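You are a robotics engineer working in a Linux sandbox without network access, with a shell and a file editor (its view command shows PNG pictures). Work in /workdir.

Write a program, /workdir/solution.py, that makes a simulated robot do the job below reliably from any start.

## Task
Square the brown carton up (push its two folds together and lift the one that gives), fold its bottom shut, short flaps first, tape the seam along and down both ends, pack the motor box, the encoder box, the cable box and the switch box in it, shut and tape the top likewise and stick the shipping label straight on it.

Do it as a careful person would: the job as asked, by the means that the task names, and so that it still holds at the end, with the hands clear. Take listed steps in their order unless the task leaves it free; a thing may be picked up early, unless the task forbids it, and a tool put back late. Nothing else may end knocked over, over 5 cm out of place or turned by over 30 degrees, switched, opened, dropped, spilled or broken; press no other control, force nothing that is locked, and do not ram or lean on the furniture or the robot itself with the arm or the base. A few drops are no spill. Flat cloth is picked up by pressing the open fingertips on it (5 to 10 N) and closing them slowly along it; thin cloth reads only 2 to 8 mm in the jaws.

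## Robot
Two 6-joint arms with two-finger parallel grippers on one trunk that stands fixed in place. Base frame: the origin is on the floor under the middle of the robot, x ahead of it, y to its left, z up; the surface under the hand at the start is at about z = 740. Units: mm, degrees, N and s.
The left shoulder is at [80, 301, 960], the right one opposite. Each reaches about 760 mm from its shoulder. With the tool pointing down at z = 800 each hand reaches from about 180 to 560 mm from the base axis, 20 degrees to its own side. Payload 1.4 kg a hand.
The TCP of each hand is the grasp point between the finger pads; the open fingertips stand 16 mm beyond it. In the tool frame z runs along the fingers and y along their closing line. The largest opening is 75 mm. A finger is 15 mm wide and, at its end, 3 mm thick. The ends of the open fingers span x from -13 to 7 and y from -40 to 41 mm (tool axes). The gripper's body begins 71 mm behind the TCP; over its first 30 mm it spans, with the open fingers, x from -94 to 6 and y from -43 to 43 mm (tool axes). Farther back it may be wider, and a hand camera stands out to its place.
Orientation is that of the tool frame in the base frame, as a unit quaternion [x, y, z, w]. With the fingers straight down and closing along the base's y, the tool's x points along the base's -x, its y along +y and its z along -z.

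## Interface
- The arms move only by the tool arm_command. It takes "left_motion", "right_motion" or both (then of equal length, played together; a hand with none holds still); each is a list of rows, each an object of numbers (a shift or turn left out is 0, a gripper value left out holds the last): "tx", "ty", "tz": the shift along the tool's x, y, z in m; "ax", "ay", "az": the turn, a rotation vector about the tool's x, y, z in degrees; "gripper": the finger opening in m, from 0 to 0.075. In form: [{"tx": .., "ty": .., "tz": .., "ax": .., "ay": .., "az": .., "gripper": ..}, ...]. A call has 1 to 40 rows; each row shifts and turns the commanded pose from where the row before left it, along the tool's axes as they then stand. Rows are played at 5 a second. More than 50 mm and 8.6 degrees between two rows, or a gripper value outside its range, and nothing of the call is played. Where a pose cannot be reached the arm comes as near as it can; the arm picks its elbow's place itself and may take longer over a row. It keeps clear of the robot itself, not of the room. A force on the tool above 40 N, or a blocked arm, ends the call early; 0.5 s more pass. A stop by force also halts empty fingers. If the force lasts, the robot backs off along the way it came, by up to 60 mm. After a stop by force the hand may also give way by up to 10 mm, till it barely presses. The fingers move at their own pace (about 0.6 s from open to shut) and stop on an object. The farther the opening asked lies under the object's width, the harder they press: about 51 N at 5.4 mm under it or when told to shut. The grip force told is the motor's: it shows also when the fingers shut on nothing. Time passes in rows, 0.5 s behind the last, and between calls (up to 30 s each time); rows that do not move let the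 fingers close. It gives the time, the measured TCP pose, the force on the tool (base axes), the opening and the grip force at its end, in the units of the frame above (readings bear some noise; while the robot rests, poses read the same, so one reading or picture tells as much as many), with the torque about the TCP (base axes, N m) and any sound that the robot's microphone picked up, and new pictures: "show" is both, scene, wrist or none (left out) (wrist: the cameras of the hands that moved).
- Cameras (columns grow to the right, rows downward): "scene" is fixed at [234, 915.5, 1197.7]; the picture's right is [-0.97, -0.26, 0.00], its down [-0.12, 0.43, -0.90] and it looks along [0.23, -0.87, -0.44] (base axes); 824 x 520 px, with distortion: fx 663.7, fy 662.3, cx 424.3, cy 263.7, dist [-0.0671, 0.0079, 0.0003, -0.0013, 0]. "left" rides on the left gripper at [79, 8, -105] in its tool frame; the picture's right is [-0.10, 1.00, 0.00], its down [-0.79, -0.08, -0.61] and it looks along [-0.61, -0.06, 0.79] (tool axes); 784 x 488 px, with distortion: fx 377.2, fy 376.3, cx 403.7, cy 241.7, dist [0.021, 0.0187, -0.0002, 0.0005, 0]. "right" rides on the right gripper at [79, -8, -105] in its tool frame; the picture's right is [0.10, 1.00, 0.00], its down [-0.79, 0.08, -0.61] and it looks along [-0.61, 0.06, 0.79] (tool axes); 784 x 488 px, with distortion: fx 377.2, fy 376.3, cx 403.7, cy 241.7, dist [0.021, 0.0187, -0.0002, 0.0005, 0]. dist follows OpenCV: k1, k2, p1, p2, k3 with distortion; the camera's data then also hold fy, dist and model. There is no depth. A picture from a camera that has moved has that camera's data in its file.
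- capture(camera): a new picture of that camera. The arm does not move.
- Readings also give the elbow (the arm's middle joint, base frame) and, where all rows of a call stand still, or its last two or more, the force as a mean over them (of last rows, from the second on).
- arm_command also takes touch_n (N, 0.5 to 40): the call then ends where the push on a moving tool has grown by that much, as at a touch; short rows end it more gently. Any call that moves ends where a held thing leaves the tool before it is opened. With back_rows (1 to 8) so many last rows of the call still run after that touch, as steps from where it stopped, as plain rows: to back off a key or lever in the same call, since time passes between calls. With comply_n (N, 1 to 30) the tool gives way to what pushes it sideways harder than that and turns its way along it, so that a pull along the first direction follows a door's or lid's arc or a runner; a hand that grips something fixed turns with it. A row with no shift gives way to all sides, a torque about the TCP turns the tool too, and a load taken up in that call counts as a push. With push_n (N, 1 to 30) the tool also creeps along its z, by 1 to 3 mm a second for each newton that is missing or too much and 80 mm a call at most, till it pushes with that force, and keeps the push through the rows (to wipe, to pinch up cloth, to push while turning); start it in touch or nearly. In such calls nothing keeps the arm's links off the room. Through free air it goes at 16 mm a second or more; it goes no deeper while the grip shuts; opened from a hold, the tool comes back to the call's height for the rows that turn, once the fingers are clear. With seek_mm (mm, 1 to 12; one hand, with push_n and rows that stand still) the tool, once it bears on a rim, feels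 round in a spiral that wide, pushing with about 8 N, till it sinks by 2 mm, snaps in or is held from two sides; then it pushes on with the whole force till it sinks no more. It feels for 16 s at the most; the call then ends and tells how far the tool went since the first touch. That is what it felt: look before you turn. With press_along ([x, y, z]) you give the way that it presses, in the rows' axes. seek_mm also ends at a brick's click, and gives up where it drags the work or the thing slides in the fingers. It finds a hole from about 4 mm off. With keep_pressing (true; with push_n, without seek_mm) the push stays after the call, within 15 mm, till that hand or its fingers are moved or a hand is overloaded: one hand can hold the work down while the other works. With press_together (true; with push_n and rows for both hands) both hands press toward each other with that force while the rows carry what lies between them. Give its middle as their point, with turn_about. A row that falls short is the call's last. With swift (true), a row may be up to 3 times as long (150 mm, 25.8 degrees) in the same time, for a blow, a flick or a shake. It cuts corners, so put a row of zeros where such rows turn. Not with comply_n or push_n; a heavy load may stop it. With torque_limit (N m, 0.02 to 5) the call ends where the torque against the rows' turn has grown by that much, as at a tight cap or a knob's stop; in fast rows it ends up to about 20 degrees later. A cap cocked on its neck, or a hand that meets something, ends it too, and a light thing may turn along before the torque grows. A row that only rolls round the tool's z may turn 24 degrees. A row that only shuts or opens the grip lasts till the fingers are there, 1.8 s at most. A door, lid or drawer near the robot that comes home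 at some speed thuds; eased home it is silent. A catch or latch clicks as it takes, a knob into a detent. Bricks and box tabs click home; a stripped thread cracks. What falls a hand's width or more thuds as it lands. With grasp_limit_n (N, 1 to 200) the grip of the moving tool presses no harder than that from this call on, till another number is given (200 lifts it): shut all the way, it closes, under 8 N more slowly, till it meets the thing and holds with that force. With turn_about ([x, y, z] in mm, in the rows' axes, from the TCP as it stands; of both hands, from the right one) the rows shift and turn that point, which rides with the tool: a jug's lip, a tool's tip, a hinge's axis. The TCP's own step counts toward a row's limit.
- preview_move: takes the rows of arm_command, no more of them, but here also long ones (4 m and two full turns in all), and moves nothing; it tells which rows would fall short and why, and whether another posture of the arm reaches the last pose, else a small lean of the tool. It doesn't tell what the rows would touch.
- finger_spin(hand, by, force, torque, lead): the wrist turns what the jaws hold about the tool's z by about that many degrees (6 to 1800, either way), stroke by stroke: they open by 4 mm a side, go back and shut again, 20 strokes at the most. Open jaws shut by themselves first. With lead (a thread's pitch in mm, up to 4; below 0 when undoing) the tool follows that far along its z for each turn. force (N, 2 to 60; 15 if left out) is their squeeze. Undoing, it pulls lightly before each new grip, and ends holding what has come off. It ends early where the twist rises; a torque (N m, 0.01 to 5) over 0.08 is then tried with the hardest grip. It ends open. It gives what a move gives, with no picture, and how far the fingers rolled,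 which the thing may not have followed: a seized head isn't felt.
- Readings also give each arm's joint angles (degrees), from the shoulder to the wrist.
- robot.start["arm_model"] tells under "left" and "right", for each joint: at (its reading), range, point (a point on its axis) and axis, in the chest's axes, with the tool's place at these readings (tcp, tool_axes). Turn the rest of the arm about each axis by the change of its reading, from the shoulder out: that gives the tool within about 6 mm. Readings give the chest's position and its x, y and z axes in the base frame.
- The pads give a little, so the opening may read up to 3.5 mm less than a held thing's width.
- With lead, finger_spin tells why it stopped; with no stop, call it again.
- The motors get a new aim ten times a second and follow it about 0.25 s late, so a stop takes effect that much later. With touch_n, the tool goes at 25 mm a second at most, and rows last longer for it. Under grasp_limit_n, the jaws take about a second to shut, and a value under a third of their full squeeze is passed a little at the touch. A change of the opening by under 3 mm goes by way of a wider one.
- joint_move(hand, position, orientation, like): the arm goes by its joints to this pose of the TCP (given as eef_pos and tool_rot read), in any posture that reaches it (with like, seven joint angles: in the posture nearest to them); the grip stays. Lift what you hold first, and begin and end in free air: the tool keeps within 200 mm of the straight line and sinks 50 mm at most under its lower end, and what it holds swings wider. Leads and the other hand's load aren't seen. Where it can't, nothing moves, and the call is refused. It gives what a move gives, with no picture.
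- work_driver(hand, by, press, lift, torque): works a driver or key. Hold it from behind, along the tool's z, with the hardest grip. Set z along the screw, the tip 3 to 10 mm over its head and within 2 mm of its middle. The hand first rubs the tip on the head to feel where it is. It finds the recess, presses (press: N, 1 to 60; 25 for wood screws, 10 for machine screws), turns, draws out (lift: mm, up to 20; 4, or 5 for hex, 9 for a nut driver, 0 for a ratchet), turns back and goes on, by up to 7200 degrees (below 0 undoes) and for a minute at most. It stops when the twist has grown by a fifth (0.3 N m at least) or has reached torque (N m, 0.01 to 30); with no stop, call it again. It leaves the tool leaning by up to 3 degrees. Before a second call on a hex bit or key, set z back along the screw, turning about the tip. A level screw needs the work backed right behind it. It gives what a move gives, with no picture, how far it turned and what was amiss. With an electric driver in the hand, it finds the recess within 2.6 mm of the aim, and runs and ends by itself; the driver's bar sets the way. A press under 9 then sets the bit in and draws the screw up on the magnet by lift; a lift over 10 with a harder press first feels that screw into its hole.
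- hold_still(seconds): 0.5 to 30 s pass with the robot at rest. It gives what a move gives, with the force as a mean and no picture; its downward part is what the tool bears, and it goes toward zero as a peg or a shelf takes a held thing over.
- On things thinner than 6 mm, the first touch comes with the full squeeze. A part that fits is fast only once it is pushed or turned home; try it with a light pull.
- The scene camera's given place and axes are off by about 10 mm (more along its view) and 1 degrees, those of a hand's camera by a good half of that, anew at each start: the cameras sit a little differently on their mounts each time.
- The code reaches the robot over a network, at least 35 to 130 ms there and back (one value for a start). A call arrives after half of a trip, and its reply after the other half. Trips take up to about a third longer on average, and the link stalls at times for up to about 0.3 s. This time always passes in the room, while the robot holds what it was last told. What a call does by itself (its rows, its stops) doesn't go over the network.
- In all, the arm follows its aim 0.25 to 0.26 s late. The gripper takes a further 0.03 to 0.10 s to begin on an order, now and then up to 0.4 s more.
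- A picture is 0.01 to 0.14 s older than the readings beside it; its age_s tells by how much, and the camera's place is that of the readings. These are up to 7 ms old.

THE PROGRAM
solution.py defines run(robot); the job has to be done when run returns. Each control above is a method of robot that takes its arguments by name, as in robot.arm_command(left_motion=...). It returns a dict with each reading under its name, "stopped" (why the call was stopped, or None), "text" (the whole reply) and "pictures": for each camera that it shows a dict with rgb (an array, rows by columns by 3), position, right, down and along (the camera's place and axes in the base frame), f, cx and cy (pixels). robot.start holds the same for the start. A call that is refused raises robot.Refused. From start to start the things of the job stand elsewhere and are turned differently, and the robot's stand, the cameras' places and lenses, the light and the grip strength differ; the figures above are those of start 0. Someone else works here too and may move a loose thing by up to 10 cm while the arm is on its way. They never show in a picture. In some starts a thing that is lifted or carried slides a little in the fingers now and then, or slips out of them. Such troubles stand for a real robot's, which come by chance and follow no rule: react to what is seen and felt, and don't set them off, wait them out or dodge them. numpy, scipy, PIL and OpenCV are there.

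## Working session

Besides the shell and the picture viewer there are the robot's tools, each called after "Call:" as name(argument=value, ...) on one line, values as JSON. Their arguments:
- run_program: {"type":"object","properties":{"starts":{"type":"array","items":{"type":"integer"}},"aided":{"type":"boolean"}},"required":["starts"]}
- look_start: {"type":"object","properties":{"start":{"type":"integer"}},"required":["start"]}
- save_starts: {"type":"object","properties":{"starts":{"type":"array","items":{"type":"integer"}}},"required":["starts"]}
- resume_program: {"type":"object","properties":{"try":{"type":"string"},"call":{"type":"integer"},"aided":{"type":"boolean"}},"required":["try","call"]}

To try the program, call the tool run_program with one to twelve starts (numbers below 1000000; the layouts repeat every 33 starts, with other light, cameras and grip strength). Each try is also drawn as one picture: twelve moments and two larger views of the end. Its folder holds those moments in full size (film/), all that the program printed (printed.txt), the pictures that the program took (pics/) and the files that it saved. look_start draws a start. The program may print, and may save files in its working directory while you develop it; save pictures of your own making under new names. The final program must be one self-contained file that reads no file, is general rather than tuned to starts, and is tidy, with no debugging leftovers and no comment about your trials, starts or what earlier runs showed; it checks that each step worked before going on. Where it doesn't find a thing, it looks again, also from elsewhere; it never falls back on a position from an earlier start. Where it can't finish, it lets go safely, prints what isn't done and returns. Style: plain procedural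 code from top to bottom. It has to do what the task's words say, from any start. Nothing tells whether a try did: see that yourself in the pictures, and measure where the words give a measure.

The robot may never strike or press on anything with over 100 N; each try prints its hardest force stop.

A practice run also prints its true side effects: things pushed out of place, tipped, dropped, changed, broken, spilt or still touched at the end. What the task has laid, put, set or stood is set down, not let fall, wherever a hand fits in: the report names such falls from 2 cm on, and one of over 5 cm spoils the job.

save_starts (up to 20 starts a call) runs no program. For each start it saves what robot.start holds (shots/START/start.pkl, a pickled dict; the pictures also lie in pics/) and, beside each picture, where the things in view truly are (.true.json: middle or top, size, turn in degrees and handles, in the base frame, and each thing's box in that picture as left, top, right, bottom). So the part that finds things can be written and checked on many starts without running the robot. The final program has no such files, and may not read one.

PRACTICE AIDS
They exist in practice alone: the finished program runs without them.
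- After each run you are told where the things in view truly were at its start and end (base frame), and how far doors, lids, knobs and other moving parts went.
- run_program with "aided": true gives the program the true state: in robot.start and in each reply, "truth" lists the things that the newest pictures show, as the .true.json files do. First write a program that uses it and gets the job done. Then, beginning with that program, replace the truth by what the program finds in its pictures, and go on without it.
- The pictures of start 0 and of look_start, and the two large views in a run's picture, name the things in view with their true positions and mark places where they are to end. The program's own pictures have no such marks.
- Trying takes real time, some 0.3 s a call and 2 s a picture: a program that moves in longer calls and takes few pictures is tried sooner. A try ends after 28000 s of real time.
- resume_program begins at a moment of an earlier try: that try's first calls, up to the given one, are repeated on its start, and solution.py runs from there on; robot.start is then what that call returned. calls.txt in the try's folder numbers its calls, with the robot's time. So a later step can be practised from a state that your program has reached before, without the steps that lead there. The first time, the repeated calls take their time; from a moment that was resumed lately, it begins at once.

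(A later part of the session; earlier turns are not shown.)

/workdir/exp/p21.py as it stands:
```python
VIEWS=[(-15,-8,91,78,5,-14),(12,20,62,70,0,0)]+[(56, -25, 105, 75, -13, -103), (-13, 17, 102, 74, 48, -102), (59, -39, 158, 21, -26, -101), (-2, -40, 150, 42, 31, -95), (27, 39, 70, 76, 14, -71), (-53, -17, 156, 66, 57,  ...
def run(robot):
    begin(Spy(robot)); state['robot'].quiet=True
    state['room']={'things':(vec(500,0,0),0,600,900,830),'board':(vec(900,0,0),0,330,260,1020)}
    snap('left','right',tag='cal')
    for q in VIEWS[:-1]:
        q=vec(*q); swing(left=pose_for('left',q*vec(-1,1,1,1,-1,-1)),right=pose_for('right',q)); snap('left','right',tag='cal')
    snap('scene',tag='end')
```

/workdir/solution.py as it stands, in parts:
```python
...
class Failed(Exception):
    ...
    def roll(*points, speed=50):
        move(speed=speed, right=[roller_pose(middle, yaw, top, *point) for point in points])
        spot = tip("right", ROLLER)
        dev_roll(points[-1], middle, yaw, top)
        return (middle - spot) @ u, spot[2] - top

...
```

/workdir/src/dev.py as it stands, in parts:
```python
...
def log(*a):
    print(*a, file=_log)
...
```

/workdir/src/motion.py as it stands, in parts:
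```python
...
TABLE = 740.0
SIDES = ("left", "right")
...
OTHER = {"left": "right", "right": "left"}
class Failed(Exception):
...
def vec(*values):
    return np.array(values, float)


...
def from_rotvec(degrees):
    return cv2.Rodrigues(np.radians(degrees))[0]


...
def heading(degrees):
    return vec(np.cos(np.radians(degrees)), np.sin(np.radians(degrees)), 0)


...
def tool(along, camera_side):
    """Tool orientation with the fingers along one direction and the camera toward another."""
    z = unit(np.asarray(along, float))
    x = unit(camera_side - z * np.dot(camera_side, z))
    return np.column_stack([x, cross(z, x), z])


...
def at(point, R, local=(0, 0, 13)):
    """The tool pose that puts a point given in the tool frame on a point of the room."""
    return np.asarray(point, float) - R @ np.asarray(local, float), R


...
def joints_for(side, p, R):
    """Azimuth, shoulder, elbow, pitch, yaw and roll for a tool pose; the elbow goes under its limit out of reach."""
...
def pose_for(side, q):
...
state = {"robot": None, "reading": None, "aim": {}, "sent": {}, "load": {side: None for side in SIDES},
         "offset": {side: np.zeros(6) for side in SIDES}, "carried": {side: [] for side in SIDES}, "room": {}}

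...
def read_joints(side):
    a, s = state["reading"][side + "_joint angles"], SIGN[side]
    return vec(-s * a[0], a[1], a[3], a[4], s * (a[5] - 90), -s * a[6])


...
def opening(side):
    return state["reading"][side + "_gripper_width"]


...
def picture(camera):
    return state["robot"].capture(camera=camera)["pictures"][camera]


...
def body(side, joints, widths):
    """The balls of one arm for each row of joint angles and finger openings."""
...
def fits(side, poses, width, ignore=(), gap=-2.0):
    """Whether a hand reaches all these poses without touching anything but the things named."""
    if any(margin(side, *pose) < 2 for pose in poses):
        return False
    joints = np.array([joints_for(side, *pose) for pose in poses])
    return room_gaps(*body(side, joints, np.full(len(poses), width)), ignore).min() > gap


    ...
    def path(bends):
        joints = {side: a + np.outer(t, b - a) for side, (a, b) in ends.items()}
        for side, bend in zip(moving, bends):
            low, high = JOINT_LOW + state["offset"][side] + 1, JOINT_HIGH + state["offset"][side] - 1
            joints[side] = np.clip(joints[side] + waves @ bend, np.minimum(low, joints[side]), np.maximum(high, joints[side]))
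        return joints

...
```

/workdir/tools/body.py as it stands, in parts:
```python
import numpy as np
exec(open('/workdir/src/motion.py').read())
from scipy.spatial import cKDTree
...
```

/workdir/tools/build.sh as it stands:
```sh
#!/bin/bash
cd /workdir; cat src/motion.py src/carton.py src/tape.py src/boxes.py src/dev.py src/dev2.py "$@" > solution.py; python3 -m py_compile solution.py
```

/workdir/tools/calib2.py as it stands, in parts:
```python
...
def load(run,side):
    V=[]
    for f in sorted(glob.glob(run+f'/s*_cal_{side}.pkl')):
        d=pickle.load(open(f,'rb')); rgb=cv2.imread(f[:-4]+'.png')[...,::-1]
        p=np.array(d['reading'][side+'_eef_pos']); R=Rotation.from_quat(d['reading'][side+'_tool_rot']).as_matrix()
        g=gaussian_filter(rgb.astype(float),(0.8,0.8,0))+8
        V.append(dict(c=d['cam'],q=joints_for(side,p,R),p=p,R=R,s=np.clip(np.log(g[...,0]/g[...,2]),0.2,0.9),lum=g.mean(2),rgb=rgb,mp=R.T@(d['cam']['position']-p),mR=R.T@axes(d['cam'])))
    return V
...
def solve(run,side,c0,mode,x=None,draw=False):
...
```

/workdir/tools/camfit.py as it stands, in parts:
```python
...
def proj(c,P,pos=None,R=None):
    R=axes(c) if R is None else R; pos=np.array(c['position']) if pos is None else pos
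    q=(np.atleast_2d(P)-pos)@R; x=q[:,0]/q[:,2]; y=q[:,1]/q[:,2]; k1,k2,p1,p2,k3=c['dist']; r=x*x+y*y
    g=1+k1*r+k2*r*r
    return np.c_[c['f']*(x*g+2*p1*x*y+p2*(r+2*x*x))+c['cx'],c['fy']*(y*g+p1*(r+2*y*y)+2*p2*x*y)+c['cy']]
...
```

View /tmp/a.png

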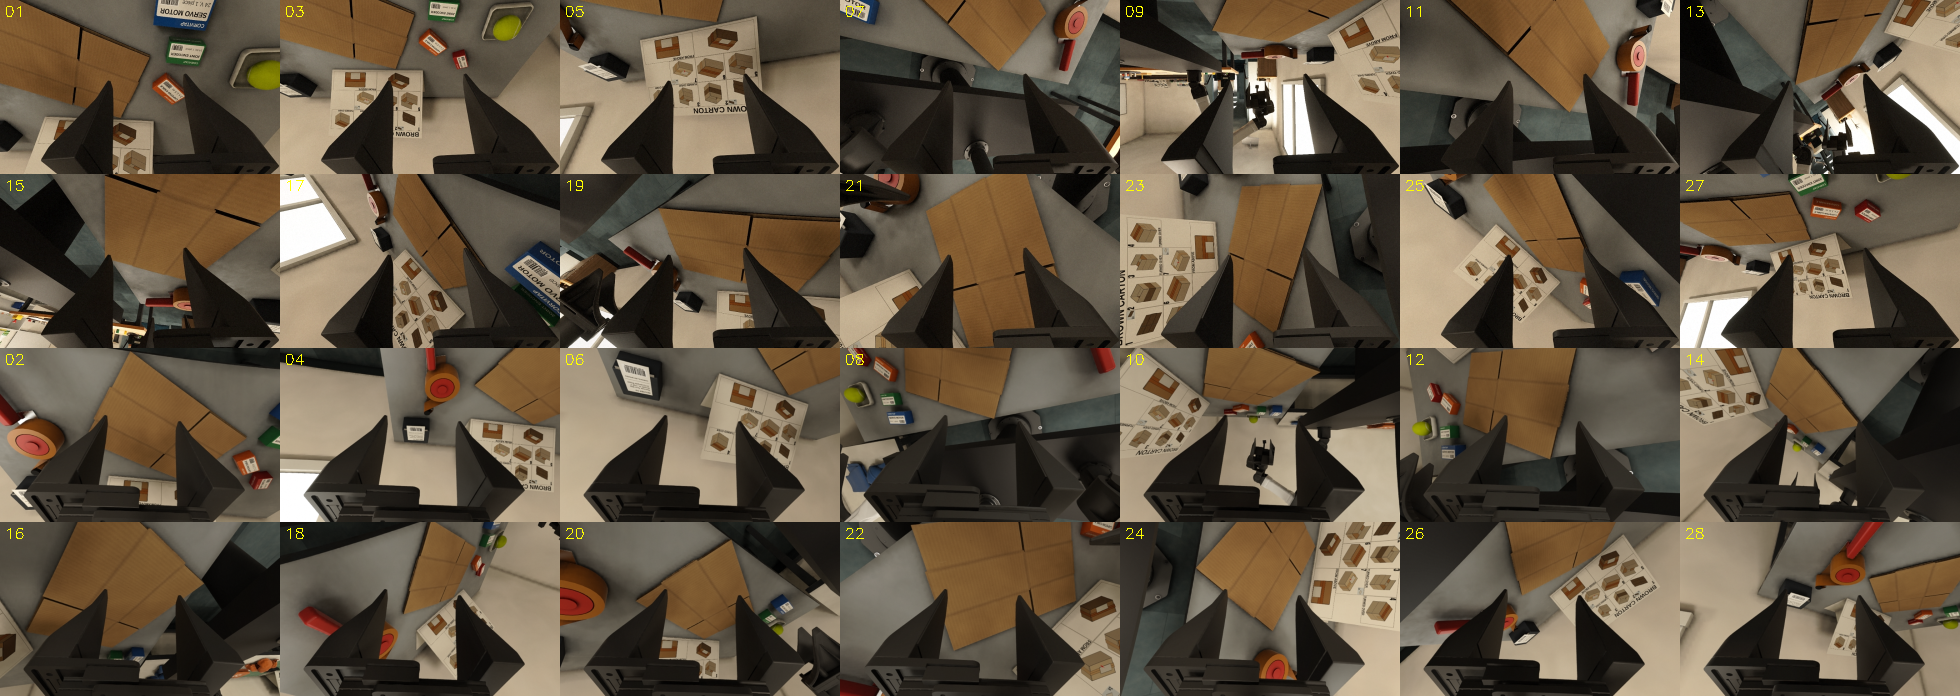

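```bash
cd /workdir; cat > /tmp/c1.py <<'E'
import sys; sys.path.insert(0,'/workdir/tools')
from calib import *
from scipy.ndimage import uniform_filter
# chroma of the table per picture, and scatter plot of white-balanced chroma
plots=[]
for s in (4,8,0,6):
  for side in SIDES:
    W=[];A=[]
    for f in sorted(glob.glob(f'runs/082_start{s}/s*_cal_{side}.pkl')):
        d=pickle.load(open(f,'rb')); c=d['cam']; rgb=cv2.GaussianBlur(cv2.imread(f[:-4]+'.png')[...,::-1].astype('float32'),(0,0),1)+6
        ch=np.dstack([np.log(rgb[...,0]/rgb[...,1]),np.log(rgb[...,2]/rgb[...,1])])
        P=np.array([(x,y,740) for x in range(300,600,8) for y in range(-400,500,8)],float); z=(P-c['position'])@c['along']; u=proj(c,P[z>50]).round().astype(int)
        u=u[(u[:,0]>0)&(u[:,0]<783)&(u[:,1]>0)&(u[:,1]<190)]; k=ch[u[:,1],u[:,0]]; L=rgb[u[:,1],u[:,0]].mean(1); ok=(np.abs(k).max(1)<0.3)&(L>50)
        if ok.sum()>100: W.append([*np.median(k[ok],0),np.median(L[ok])/100])
        A.append((ch[:300:2,::2].reshape(-1,2),rgb[:300:2,::2].reshape(-1,3)))
    W=np.array(W); print(s,side,np.round(100*W.mean(0)),np.round(100*W.std(0)),np.round(100*W[:,2].min()),np.round(100*W[:,2].max()))
    ch=np.concatenate([a for a,b in A])-np.median(W[:,:2],0); col=np.concatenate([b for a,b in A]); ok=col.max(1)>40
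    im=np.full((450,450,3),255,'uint8'); x=np.clip((ch[ok,0]*100+200).astype(int),0,449); y=np.clip((-ch[ok,1]*100+150).astype(int),0,449)
    n=np.zeros((450,450)); np.add.at(n,(y,x),1); S=np.zeros((450,450,3)); np.add.at(S,(y,x),col[ok]); m=n>=3; im[m]=np.clip(S[m]/n[m,None]*1.2,0,255)[:,::-1]
    for k in range(0,450,50): im[k,::3]=0; im[::3,k]=0
    plots.append(im)
cv2.imwrite('/tmp/a.png',np.vstack([np.hstack(plots[0::2]),np.hstack(plots[1::2])]))
E
python3 /tmp/c1.py
```

```text
4 left [ 10. -10. 108.] [1. 2. 9.] 90.0 124.0
4 right [ 5. -7. 92.] [ 1.  2. 12.] 74.0 117.0
8 left [  7. -12. 106.] [ 1.  1. 12.] 84.0 121.0
8 right [  7. -15. 104.] [1. 2. 9.] 86.0 118.0
0 left [  8. -15. 106.] [ 1.  1. 11.] 93.0 127.0
0 right [  6. -13.  96.] [ 1.  1. 10.] 80.0 110.0
6 left [  2.  -9. 110.] [ 1.  1. 10.] 90.0 128.0
6 right [ -0.  -7. 116.] [ 1.  1. 10.] 102.0 135.0
```

View /tmp/a.png

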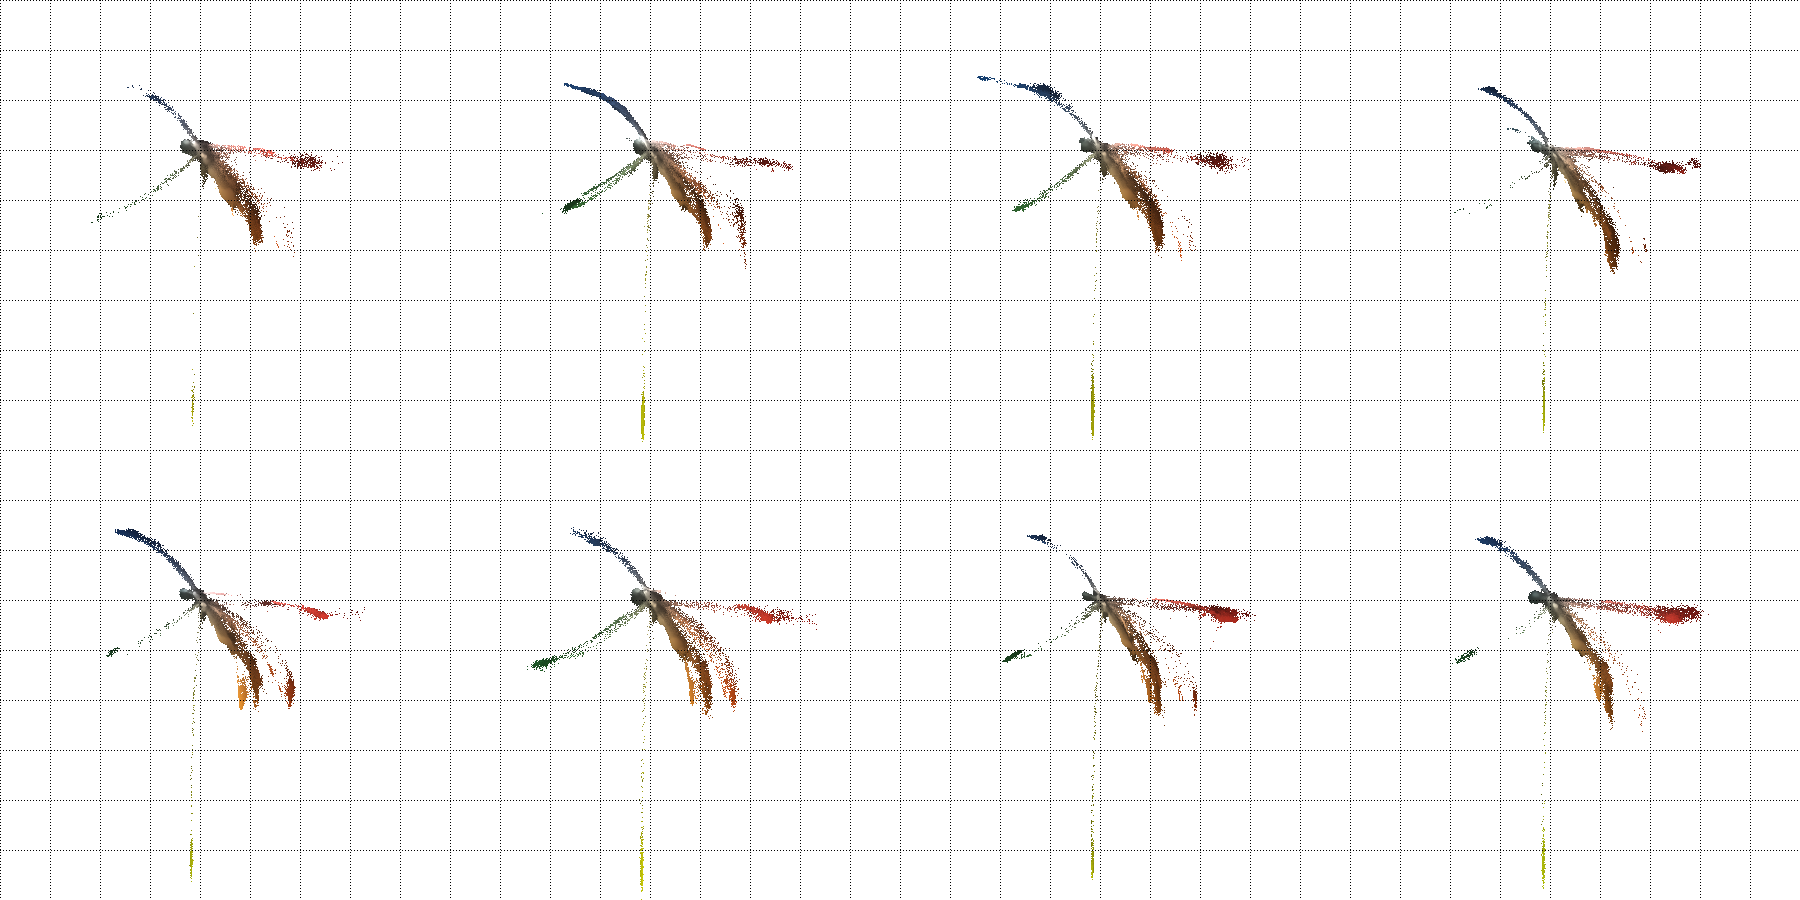

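```bash
cd /workdir; cat > src/vision.py <<'E'


# ---------------------------------------------------------------- pictures
# A view is a picture of a hand's camera, split by colour, together with the arm's readings at that moment.

COLOURS = {
    "card": lambda r, b, light: (r - b > 0.44) & (r > 0.1) & (r < 0.75) & (b < -0.8 * r),
    "orange": lambda r, b, light: (r > 0.6) & (b < -0.5 * r) & (b > -1.4 * r),
    "red": lambda r, b, light: (r > 0.45) & (b > -0.35 * r),
    "blue": lambda r, b, light: (r < -0.18) & (b > 0.24),
    "green": lambda r, b, light: (r < -0.33) & (b < -0.15),
    "yellow": lambda r, b, light: (r < 0.15) & (b < -1.2),
    "white": lambda r, b, light: (light > 1.5) & (abs(r) < 0.2) & (abs(b) < 0.25),
    "grey": lambda r, b, light: (light > 0.55) & (light < 1.4) & (abs(r) < 0.05) & (abs(b) < 0.07)}
SOLID_COLOURS = ("orange", "red", "blue", "green", "white")
COARSE = 4


def mount_of(side, shot):
    """A camera's stated place and axes in its tool frame."""
    p, R = pose_for(side, read_joints(side))
    return R.T @ (shot["position"] - p), R.T @ np.column_stack([shot["right"], shot["down"], shot["along"]])


def camera_pose(view, errors=None):
    """Where the camera of a view truly was, given the errors of the joints and of its mount."""
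    side = view["side"]
    errors = np.r_[state["offset"][side], state["mount error"][side]] if errors is None else errors
    (p, R), (place, axes) = pose_for(side, view["joints"][side] + errors[:6]), state["mount"][side]
    return p + R @ (place + errors[6:9]), R @ from_rotvec(errors[9:12]) @ axes


def project(view, camera, points):
    f, fy, cx, cy, k1, k2 = view["lens"]
    q = (points - camera[0]) @ camera[1]
    xy = q[:, :2] / np.maximum(q[:, 2:], 15)
    square = np.minimum((xy * xy).sum(1, keepdims=True), 2.0)
    return xy * (1 + k1 * square + k2 * square ** 2) * (f, fy) + (cx, cy)


def rays(view, camera, pixels):
    f, fy, cx, cy, k1, k2 = view["lens"]
    xy = (pixels - vec(cx, cy)) / (f, fy)
    square = (xy * xy).sum(-1, keepdims=True)
    d = np.concatenate([xy / (1 + k1 * square + k2 * square ** 2), np.ones_like(square)], -1) @ camera[1].T
    return d / np.linalg.norm(d, axis=-1, keepdims=True)


def at_height(view, pixels, height):
    """The points at a height that pixels of a view show."""
    camera = camera_pose(view)
    d = rays(view, camera, pixels)
    return camera[0] + d * (height - camera[0][2]) / np.minimum(d[..., 2:], -0.02)


def unhidden(view):
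    """The part of a view, coarsely, that the robot's own arms do not cover."""
    rows, columns = view["shape"]
    pixels = COARSE * (np.dstack(np.meshgrid(np.arange(columns // COARSE), np.arange(rows // COARSE))) + 0.5)
    camera = camera_pose(view)
    d, free = rays(view, camera, pixels), True
    for side in SIDES:
        balls, radii = body(side, (view["joints"][side] + state["offset"][side])[None], vec(opening(side)))
        balls = balls[0] - camera[0]
        distances, radii = np.linalg.norm(balls, axis=1), radii + (0 if side == view["side"] else 12)
        apart = distances > radii + 25
        free = free & (d @ (balls[apart] / distances[apart, None]).T < np.sqrt(1 - (radii / distances)[apart] ** 2)).all(-1)
    return free


def snapshot(side):
    shot = picture(side)
    place, axes = state["mount"][side]
    R = np.column_stack([shot["right"], shot["down"], shot["along"]]) @ axes.T
    view = {"side": side, "shape": shot["rgb"].shape[:2], "masks": {},
            "joints": {side: joints_for(side, shot["position"] - R @ place, R), OTHER[side]: read_joints(OTHER[side])},
            "lens": (shot["f"], shot.get("fy", shot["f"]), shot["cx"], shot["cy"], *shot.get("dist", (0, 0))[:2])}
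    view["free"] = unhidden(view)
    rgb = cv2.GaussianBlur(shot["rgb"].astype(np.float32), (0, 0), 0.9) + 6
    hues = np.dstack([np.log(rgb[..., 0] / rgb[..., 1]), np.log(rgb[..., 2] / rgb[..., 1]), rgb.mean(2)])
    rows, columns = np.nonzero(view["free"])
    on_table = (abs(at_height(view, COARSE * np.column_stack([columns, rows]), TABLE) - vec(450, 50, 0))[:, :2] < (170, 430)).all(1)
    samples = hues[COARSE * rows[on_table], COARSE * columns[on_table]]
    samples = samples[(abs(samples[:, 0] - 0.05) < 0.17) & (abs(samples[:, 1] + 0.1) < 0.22) & (samples[:, 2] > 65)]
    state["greys"][side] = np.r_[state["greys"][side], samples[::20]]
    grey = np.median(state["greys"][side], axis=0) if len(state["greys"][side]) else vec(0.05, -0.1, 105)
    r, b, light = hues[..., 0] - grey[0], hues[..., 1] - grey[1], hues[..., 2] / grey[2]
    for colour, test in COLOURS.items():
        view["masks"][colour] = (test(r, b, light) & (rgb.max(2) > 26)).astype(np.uint8)
    return view


def blobs(view, colour, least=40):
    """The outlines of the patches of a colour."""
    mask = cv2.morphologyEx(view["masks"][colour], cv2.MORPH_CLOSE, np.ones((5, 5), np.uint8))
    hulls = [cv2.convexHull(contour) for contour in cv2.findContours(mask, cv2.RETR_EXTERNAL, cv2.CHAIN_APPROX_SIMPLE)[0]
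             if cv2.contourArea(contour) > least / 2]
    return [hull[:, 0] for hull in hulls if cv2.contourArea(hull) > least]


def layer(view, colour):
    """A view's mask of a colour with print and labels filled in, fine and as coarse votes for and against."""
    if (colour, "layer") not in view:
        mask = view["masks"][colour].copy()
        for hull in blobs(view, colour) if colour in SOLID_COLOURS else ():
            cv2.fillConvexPoly(mask, hull, 1)
        mask = mask.astype(np.float32)
        votes = (2 * cv2.resize(mask, view["free"].shape[::-1], interpolation=cv2.INTER_AREA) - 1) * view["free"]
        view[colour, "layer"] = cv2.GaussianBlur(mask, (0, 0), 1.0), votes
    return view[colour, "layer"]


# ---------------------------------------------------------------- fitting shapes to views
# A shape is a list of convex parts, each given by its corners; a place is its x, y and yaw on the table.

def block(x, y, z):
    return np.array([(a, b, c) for a in x for b in y for c in z], float)


def disc(x, y, radius, heights):
    return np.array([(x + radius * np.cos(a), y + radius * np.sin(a), z) for a in np.arange(20) * np.pi / 10 for z in heights])


def placed(points, place):
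    c, s = np.cos(np.radians(place[2])), np.sin(np.radians(place[2]))
    return points @ np.array([(c, s, 0), (-s, c, 0), (0, 0, 1)]) + (place[0], place[1], TABLE + (place[3] if len(place) > 3 else 0))


def silhouette(view, camera, shape, place, scale):
    mask = np.zeros((view["shape"][0] // scale, view["shape"][1] // scale), np.uint8)
    for part in shape:
        points = placed(part, place)
        if ((points - camera[0]) @ camera[1][:, 2]).max() > 40:
            pixels = np.clip((project(view, camera, points) + 0.5) / scale - 0.5, -1500, 1500)
            cv2.fillConvexPoly(mask, cv2.convexHull(np.round(8 * pixels).astype(np.int32)), 1, shift=3)
    return mask


def search(views, shape, colour, starts, steps=(16, 8, 4, 2)):
    """The place near one of the starts where the shape covers most of its colour and least else."""
    cameras = [camera_pose(view) for view in views]
    size = np.linalg.norm(np.concatenate(shape)[:, :2], axis=1).max()

    def votes(place):
        return sum((silhouette(view, camera, shape, place, COARSE) * layer(view, colour)[1]).sum()
                   for view, camera in zip(views, cameras))

    best = sorted(((votes(place), *place) for place in starts), reverse=True)[:5]
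    for step in steps:
        for k, (score, *place) in enumerate(best):
            for _ in range(12):
                trials = [place + sign * step * way for sign in (1, -1) for way in (X, Y, 70 / size * Z)]
                trial = max((votes(trial), *trial) for trial in trials)
                if trial[0] <= score:
                    break
                score, *place = best[k] = trial
        best = sorted(best, reverse=True)[:max(1, len(best) - 2)]
    return vec(*best[0][1:])


def find_edges(view, camera, shape, place, colour, reach):
    """Points on the shape's outline, with the nearest edge of its colour across it: points, pixels, normals, found."""
    points, tangents, middles = [], [], []
    for part in shape:
        corners = placed(part, place) - camera[0]
        q = corners @ tool(corners.mean(0), camera[1][:, 0])
        ring = part[cv2.convexHull((500 * q[:, :2] / np.maximum(q[:, 2:], 5)).astype(np.float32), returnPoints=False)[:, 0]]
        for a, b in zip(ring, np.roll(ring, 1, axis=0)):
            count = max(1, int(400 * np.linalg.norm(b - a) / np.linalg.norm(corners.mean(0)) / 9))
            points += [a + (k + 0.5) / count * (b - a) for k in range(count)]
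            tangents += [(b - a) / (np.linalg.norm(b - a) + 1e-9)] * count
            middles += [part.mean(0)] * count
    points, tangents, middles = np.array(points), np.array(tangents), np.array(middles)
    pixels, along, inward = (project(view, camera, placed(points + step, place)) for step in (0, tangents, (middles - points) / 100))
    normals = (along - pixels)[:, ::-1] * (1, -1)
    normals *= -np.sign((normals * (inward - pixels)).sum(1, keepdims=True)) / (np.linalg.norm(normals, axis=1, keepdims=True) + 1e-9)
    steps = np.arange(-reach - 2, reach + 2.1, 0.5)
    lines = (pixels[:, None] + steps[:, None] * normals[:, None]).astype(np.float32)

    def along_lines(image, scale=1, outside=0):
        return cv2.remap(image.astype(np.float32), (lines + 0.5) / scale - 0.5, None, cv2.INTER_LINEAR, borderValue=outside)

    seen = along_lines(view["free"], COARSE) > 0.99
    profile = along_lines(layer(view, colour)[0])
    falls = (profile[:, :-8] - profile[:, 8:]) * seen[:, :-8] * seen[:, 8:]
    nearest = (falls * (1 - 0.4 * abs(steps[4:-4]) / reach)).argmax(1)
    weights = np.maximum(falls - 0.3, 0) * (abs(np.arange(falls.shape[1]) - nearest[:, None]) <= 5)
    shift = weights @ steps[4:-4] / (weights.sum(1) + 1e-9)
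    middle = len(steps) // 2
    outline = (seen[:, middle - 6] & seen[:, middle + 6] & ((placed(points, place) - camera[0]) @ camera[1][:, 2] > 40)
               & (along_lines(silhouette(view, camera, shape, place, 1))[:, middle + 7] < 0.5))
    found = falls[np.arange(len(points)), nearest] > 0.6
    return points[outline], (pixels + shift[:, None] * normals)[outline], normals[outline], found[outline]


def adjust(sights, guess, spreads, unpack, reaches):
    """Fit unknowns so that outlines fall on edges; returns them, their uncertainty and the share of outline that fits.

    sights are (view, shape, colour); unpack turns the unknowns into a camera pose and a place for each of them."""
    def misses(x, edges):
        return np.concatenate([((project(view, camera, placed(points[found], place)) - pixels[found]) * normals[found]).sum(1)
                               for (view, _, _), (camera, place), (points, pixels, normals, found) in zip(sights, unpack(x), edges)])

    x, spreads = np.array(guess, float), np.array(spreads, float)
    for reach in reaches:
        edges = [find_edges(view, camera, shape, place, colour, reach)
                 for (view, shape, colour), (camera, place) in zip(sights, unpack(x))]
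        miss = misses(x, edges)
        slopes = np.column_stack([(misses(x + 0.01 * step, edges) - miss) / 0.01 for step in np.eye(len(x))])
        for tolerance in max(reach / 6, 1.0) * vec(4, 2, 1, 1):
            weights = 1 / (1 + (miss / tolerance) ** 2) / 6
            information = slopes.T @ (weights[:, None] * slopes) + np.diag(spreads ** -2)
            x = x - np.linalg.solve(information, slopes.T @ (weights * miss) + (x - guess) / spreads ** 2)
            miss = misses(x, edges)
    fitting = (abs(miss) < 3).sum() / max(sum(len(found) for *_, found in edges), 12)
    return x, np.sqrt(np.diag(np.linalg.inv(information))), fitting


def refine(views, shape, colour, place, reaches=(14, 8, 5)):
    cameras = [camera_pose(view) for view in views]
    return adjust([(view, shape, colour) for view in views], place, (40, 40, 25, 6)[:len(place)],
                  lambda x: [(camera, x) for camera in cameras], reaches)


def spots_of(views, colour, height, least=40):
    """Where on the table the patches of a colour would lie if they were at a height."""
    spots = [at_height(view, hull.mean(0), TABLE + height)[:2] for view in views for hull in blobs(view, colour, least)]
    return [spot for spot in spots if 100 < spot[0] < 950 and abs(spot[1]) < 750]
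E
python3 - <<'E'
s=open('/workdir/src/motion.py').read()
s=s.replace('''         "offset": {side: np.zeros(6) for side in SIDES}, "carried": {side: [] for side in SIDES}, "room": {}}''','''         "offset": {side: np.zeros(6) for side in SIDES}, "carried": {side: [] for side in SIDES}, "room": {},
         "mount": {}, "mount error": {side: np.zeros(6) for side in SIDES}, "greys": {side: np.zeros((0, 3)) for side in SIDES}}''')
open('/workdir/src/motion.py','w').write(s)
E
sed -i 's#src/motion.py src/carton.py#src/motion.py src/vision.py src/carton.py#' tools/build.sh; tools/build.sh exp/p21.py
cat > tools/off.py <<'E'
"""offline access to saved views"""
import sys,pickle,numpy as np,os,glob,json,time
os.chdir('/tmp')
G=globals(); exec(open('/workdir/solution.py').read(),G)
def load_view(f):
    d=pickle.load(open(f,'rb')); side=f[:-4].split('_')[-1]; shot=dict(d['cam'],rgb=cv2.imread(f[:-4]+'.png')[...,::-1].copy())
    state['reading']=d['reading']; G['picture']=lambda c:shot
    if side not in state['mount']: state['mount'][side]=mount_of(side,shot)
    v=snapshot(side); v['rgb']=shot['rgb']; v['file']=f; v['truth']={t['name']:t for t in d['truth'] or []}; return v
def reset():
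    state['mount'].clear()
    for s in SIDES: state['offset'][s]=np.zeros(6); state['mount error'][s]=np.zeros(6); state['greys'][s]=np.zeros((0,3))
def load_run(run,pat='cal'):
    return [load_view(f) for f in sorted(glob.glob(f'/workdir/runs/{run}/s*_{pat}_*.pkl')) if 'scene' not in f]
def all_truth(V):
    T={}
    for v in V: T.update(v['truth'])
    return T
def draw(v,items,cam=None,gain=1.3):
    im=np.clip(v['rgb'][...,::-1]*gain,0,255).astype('uint8'); cam=cam or camera_pose(v)
    fr=cv2.resize(v['free'].astype('uint8'),v['shape'][::-1],interpolation=cv2.INTER_NEAREST); im[fr==0]//=2; im[fr==0,0]+=60
    for shape,colour,place in items:
        P,px,n,ok=find_edges(v,cam,shape,place,colour,5)
        for p,o,q in zip(project(v,cam,placed(P,place)),ok,px):
            cv2.circle(im,tuple((p*8).astype(int)),12,(0,255,0) if o and np.linalg.norm(p-q)<2 else (0,255,255) if o else (255,0,255),-1,shift=3)
    return im
def montage(ims,cols,w,f='/tmp/a.png'):
    ims=[cv2.resize(i,(w,int(w*i.shape[0]/i.shape[1])),interpolation=cv2.INTER_AREA) for i in ims]; ims+=[ims[0]*0]*(-len(ims)%cols)
    cv2.imwrite(f,np.vstack([np.hstack(ims[k:k+cols]) for k in range(0,len(ims),cols)]))
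E
cat > /tmp/c2.py <<'E'
exec(open('/workdir/tools/off.py').read())
FLAT=[np.array([(u,v,z) for u,z in ((-206,0),(-206,8),(-35,14),(35,0),(206,6),(206,14)) for v in (-136,136)],float)]
for s in (0,):
    reset(); t=time.time(); V=load_run(f'082_start{s}'); T=all_truth(V); c=T['brown carton']; true=vec(*(vec(*c['centre'])+85*heading(c['yaw']))[:2],c['yaw']); print('load',time.time()-t)
    t=time.time(); p=search(V[::3],FLAT,'card',[(x,y,a) for x,y in spots_of(V[::3],'card',8,4000) for a in range(-170,0,20)]); print(p,true,time.time()-t)
    def unpack(x): return [(camera_pose(v,x[3:15] if v['side']=='left' else x[15:27]),x[:3]) for v in V]
    t=time.time(); x,sd,fit=adjust([(v,FLAT,'card') for v in V],np.r_[p,np.zeros(24)],np.r_[40,40,20,([2]*6+[4]*3+[.6]*3)*2],unpack,(40,30,20,12,8,5)); print(x,sd,fit,time.time()-t,sep='\n')
    montage([draw(v,[(FLAT,'card',x[:3])],c) for v,(c,_) in list(zip(V,unpack(x)))[:18:2]+list(zip(V,unpack(x)))[1:6:2]],4,490)
E
python3 /tmp/c2.py
```

```text
load 5.09930157661438
[ 447.6   68.6 -119.8] [ 440.4   65.3 -117. ] 0.46180081367492676
[ 439.8   64.3 -116.6    1.8    0.8   -0.1    0.5   -4.7    0.3    9.2   -1.1   -0.5   -0.    -0.5    0.1   -0.6   -0.1    0.4    0.1    0.5   -1.8    2.7   -2.4   -4.2   -0.9   -0.2   -0.1]
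[0.4 0.6 0.1 0.1 0.1 0.1 0.1 0.  0.6 0.8 1.4 0.6 0.1 0.1 0.5 0.1 0.1 0.2 0.1 0.  0.6 0.7 1.3 0.7 0.1 0.1 0.5]
0.8478164975738862
1.5134530067443848
```

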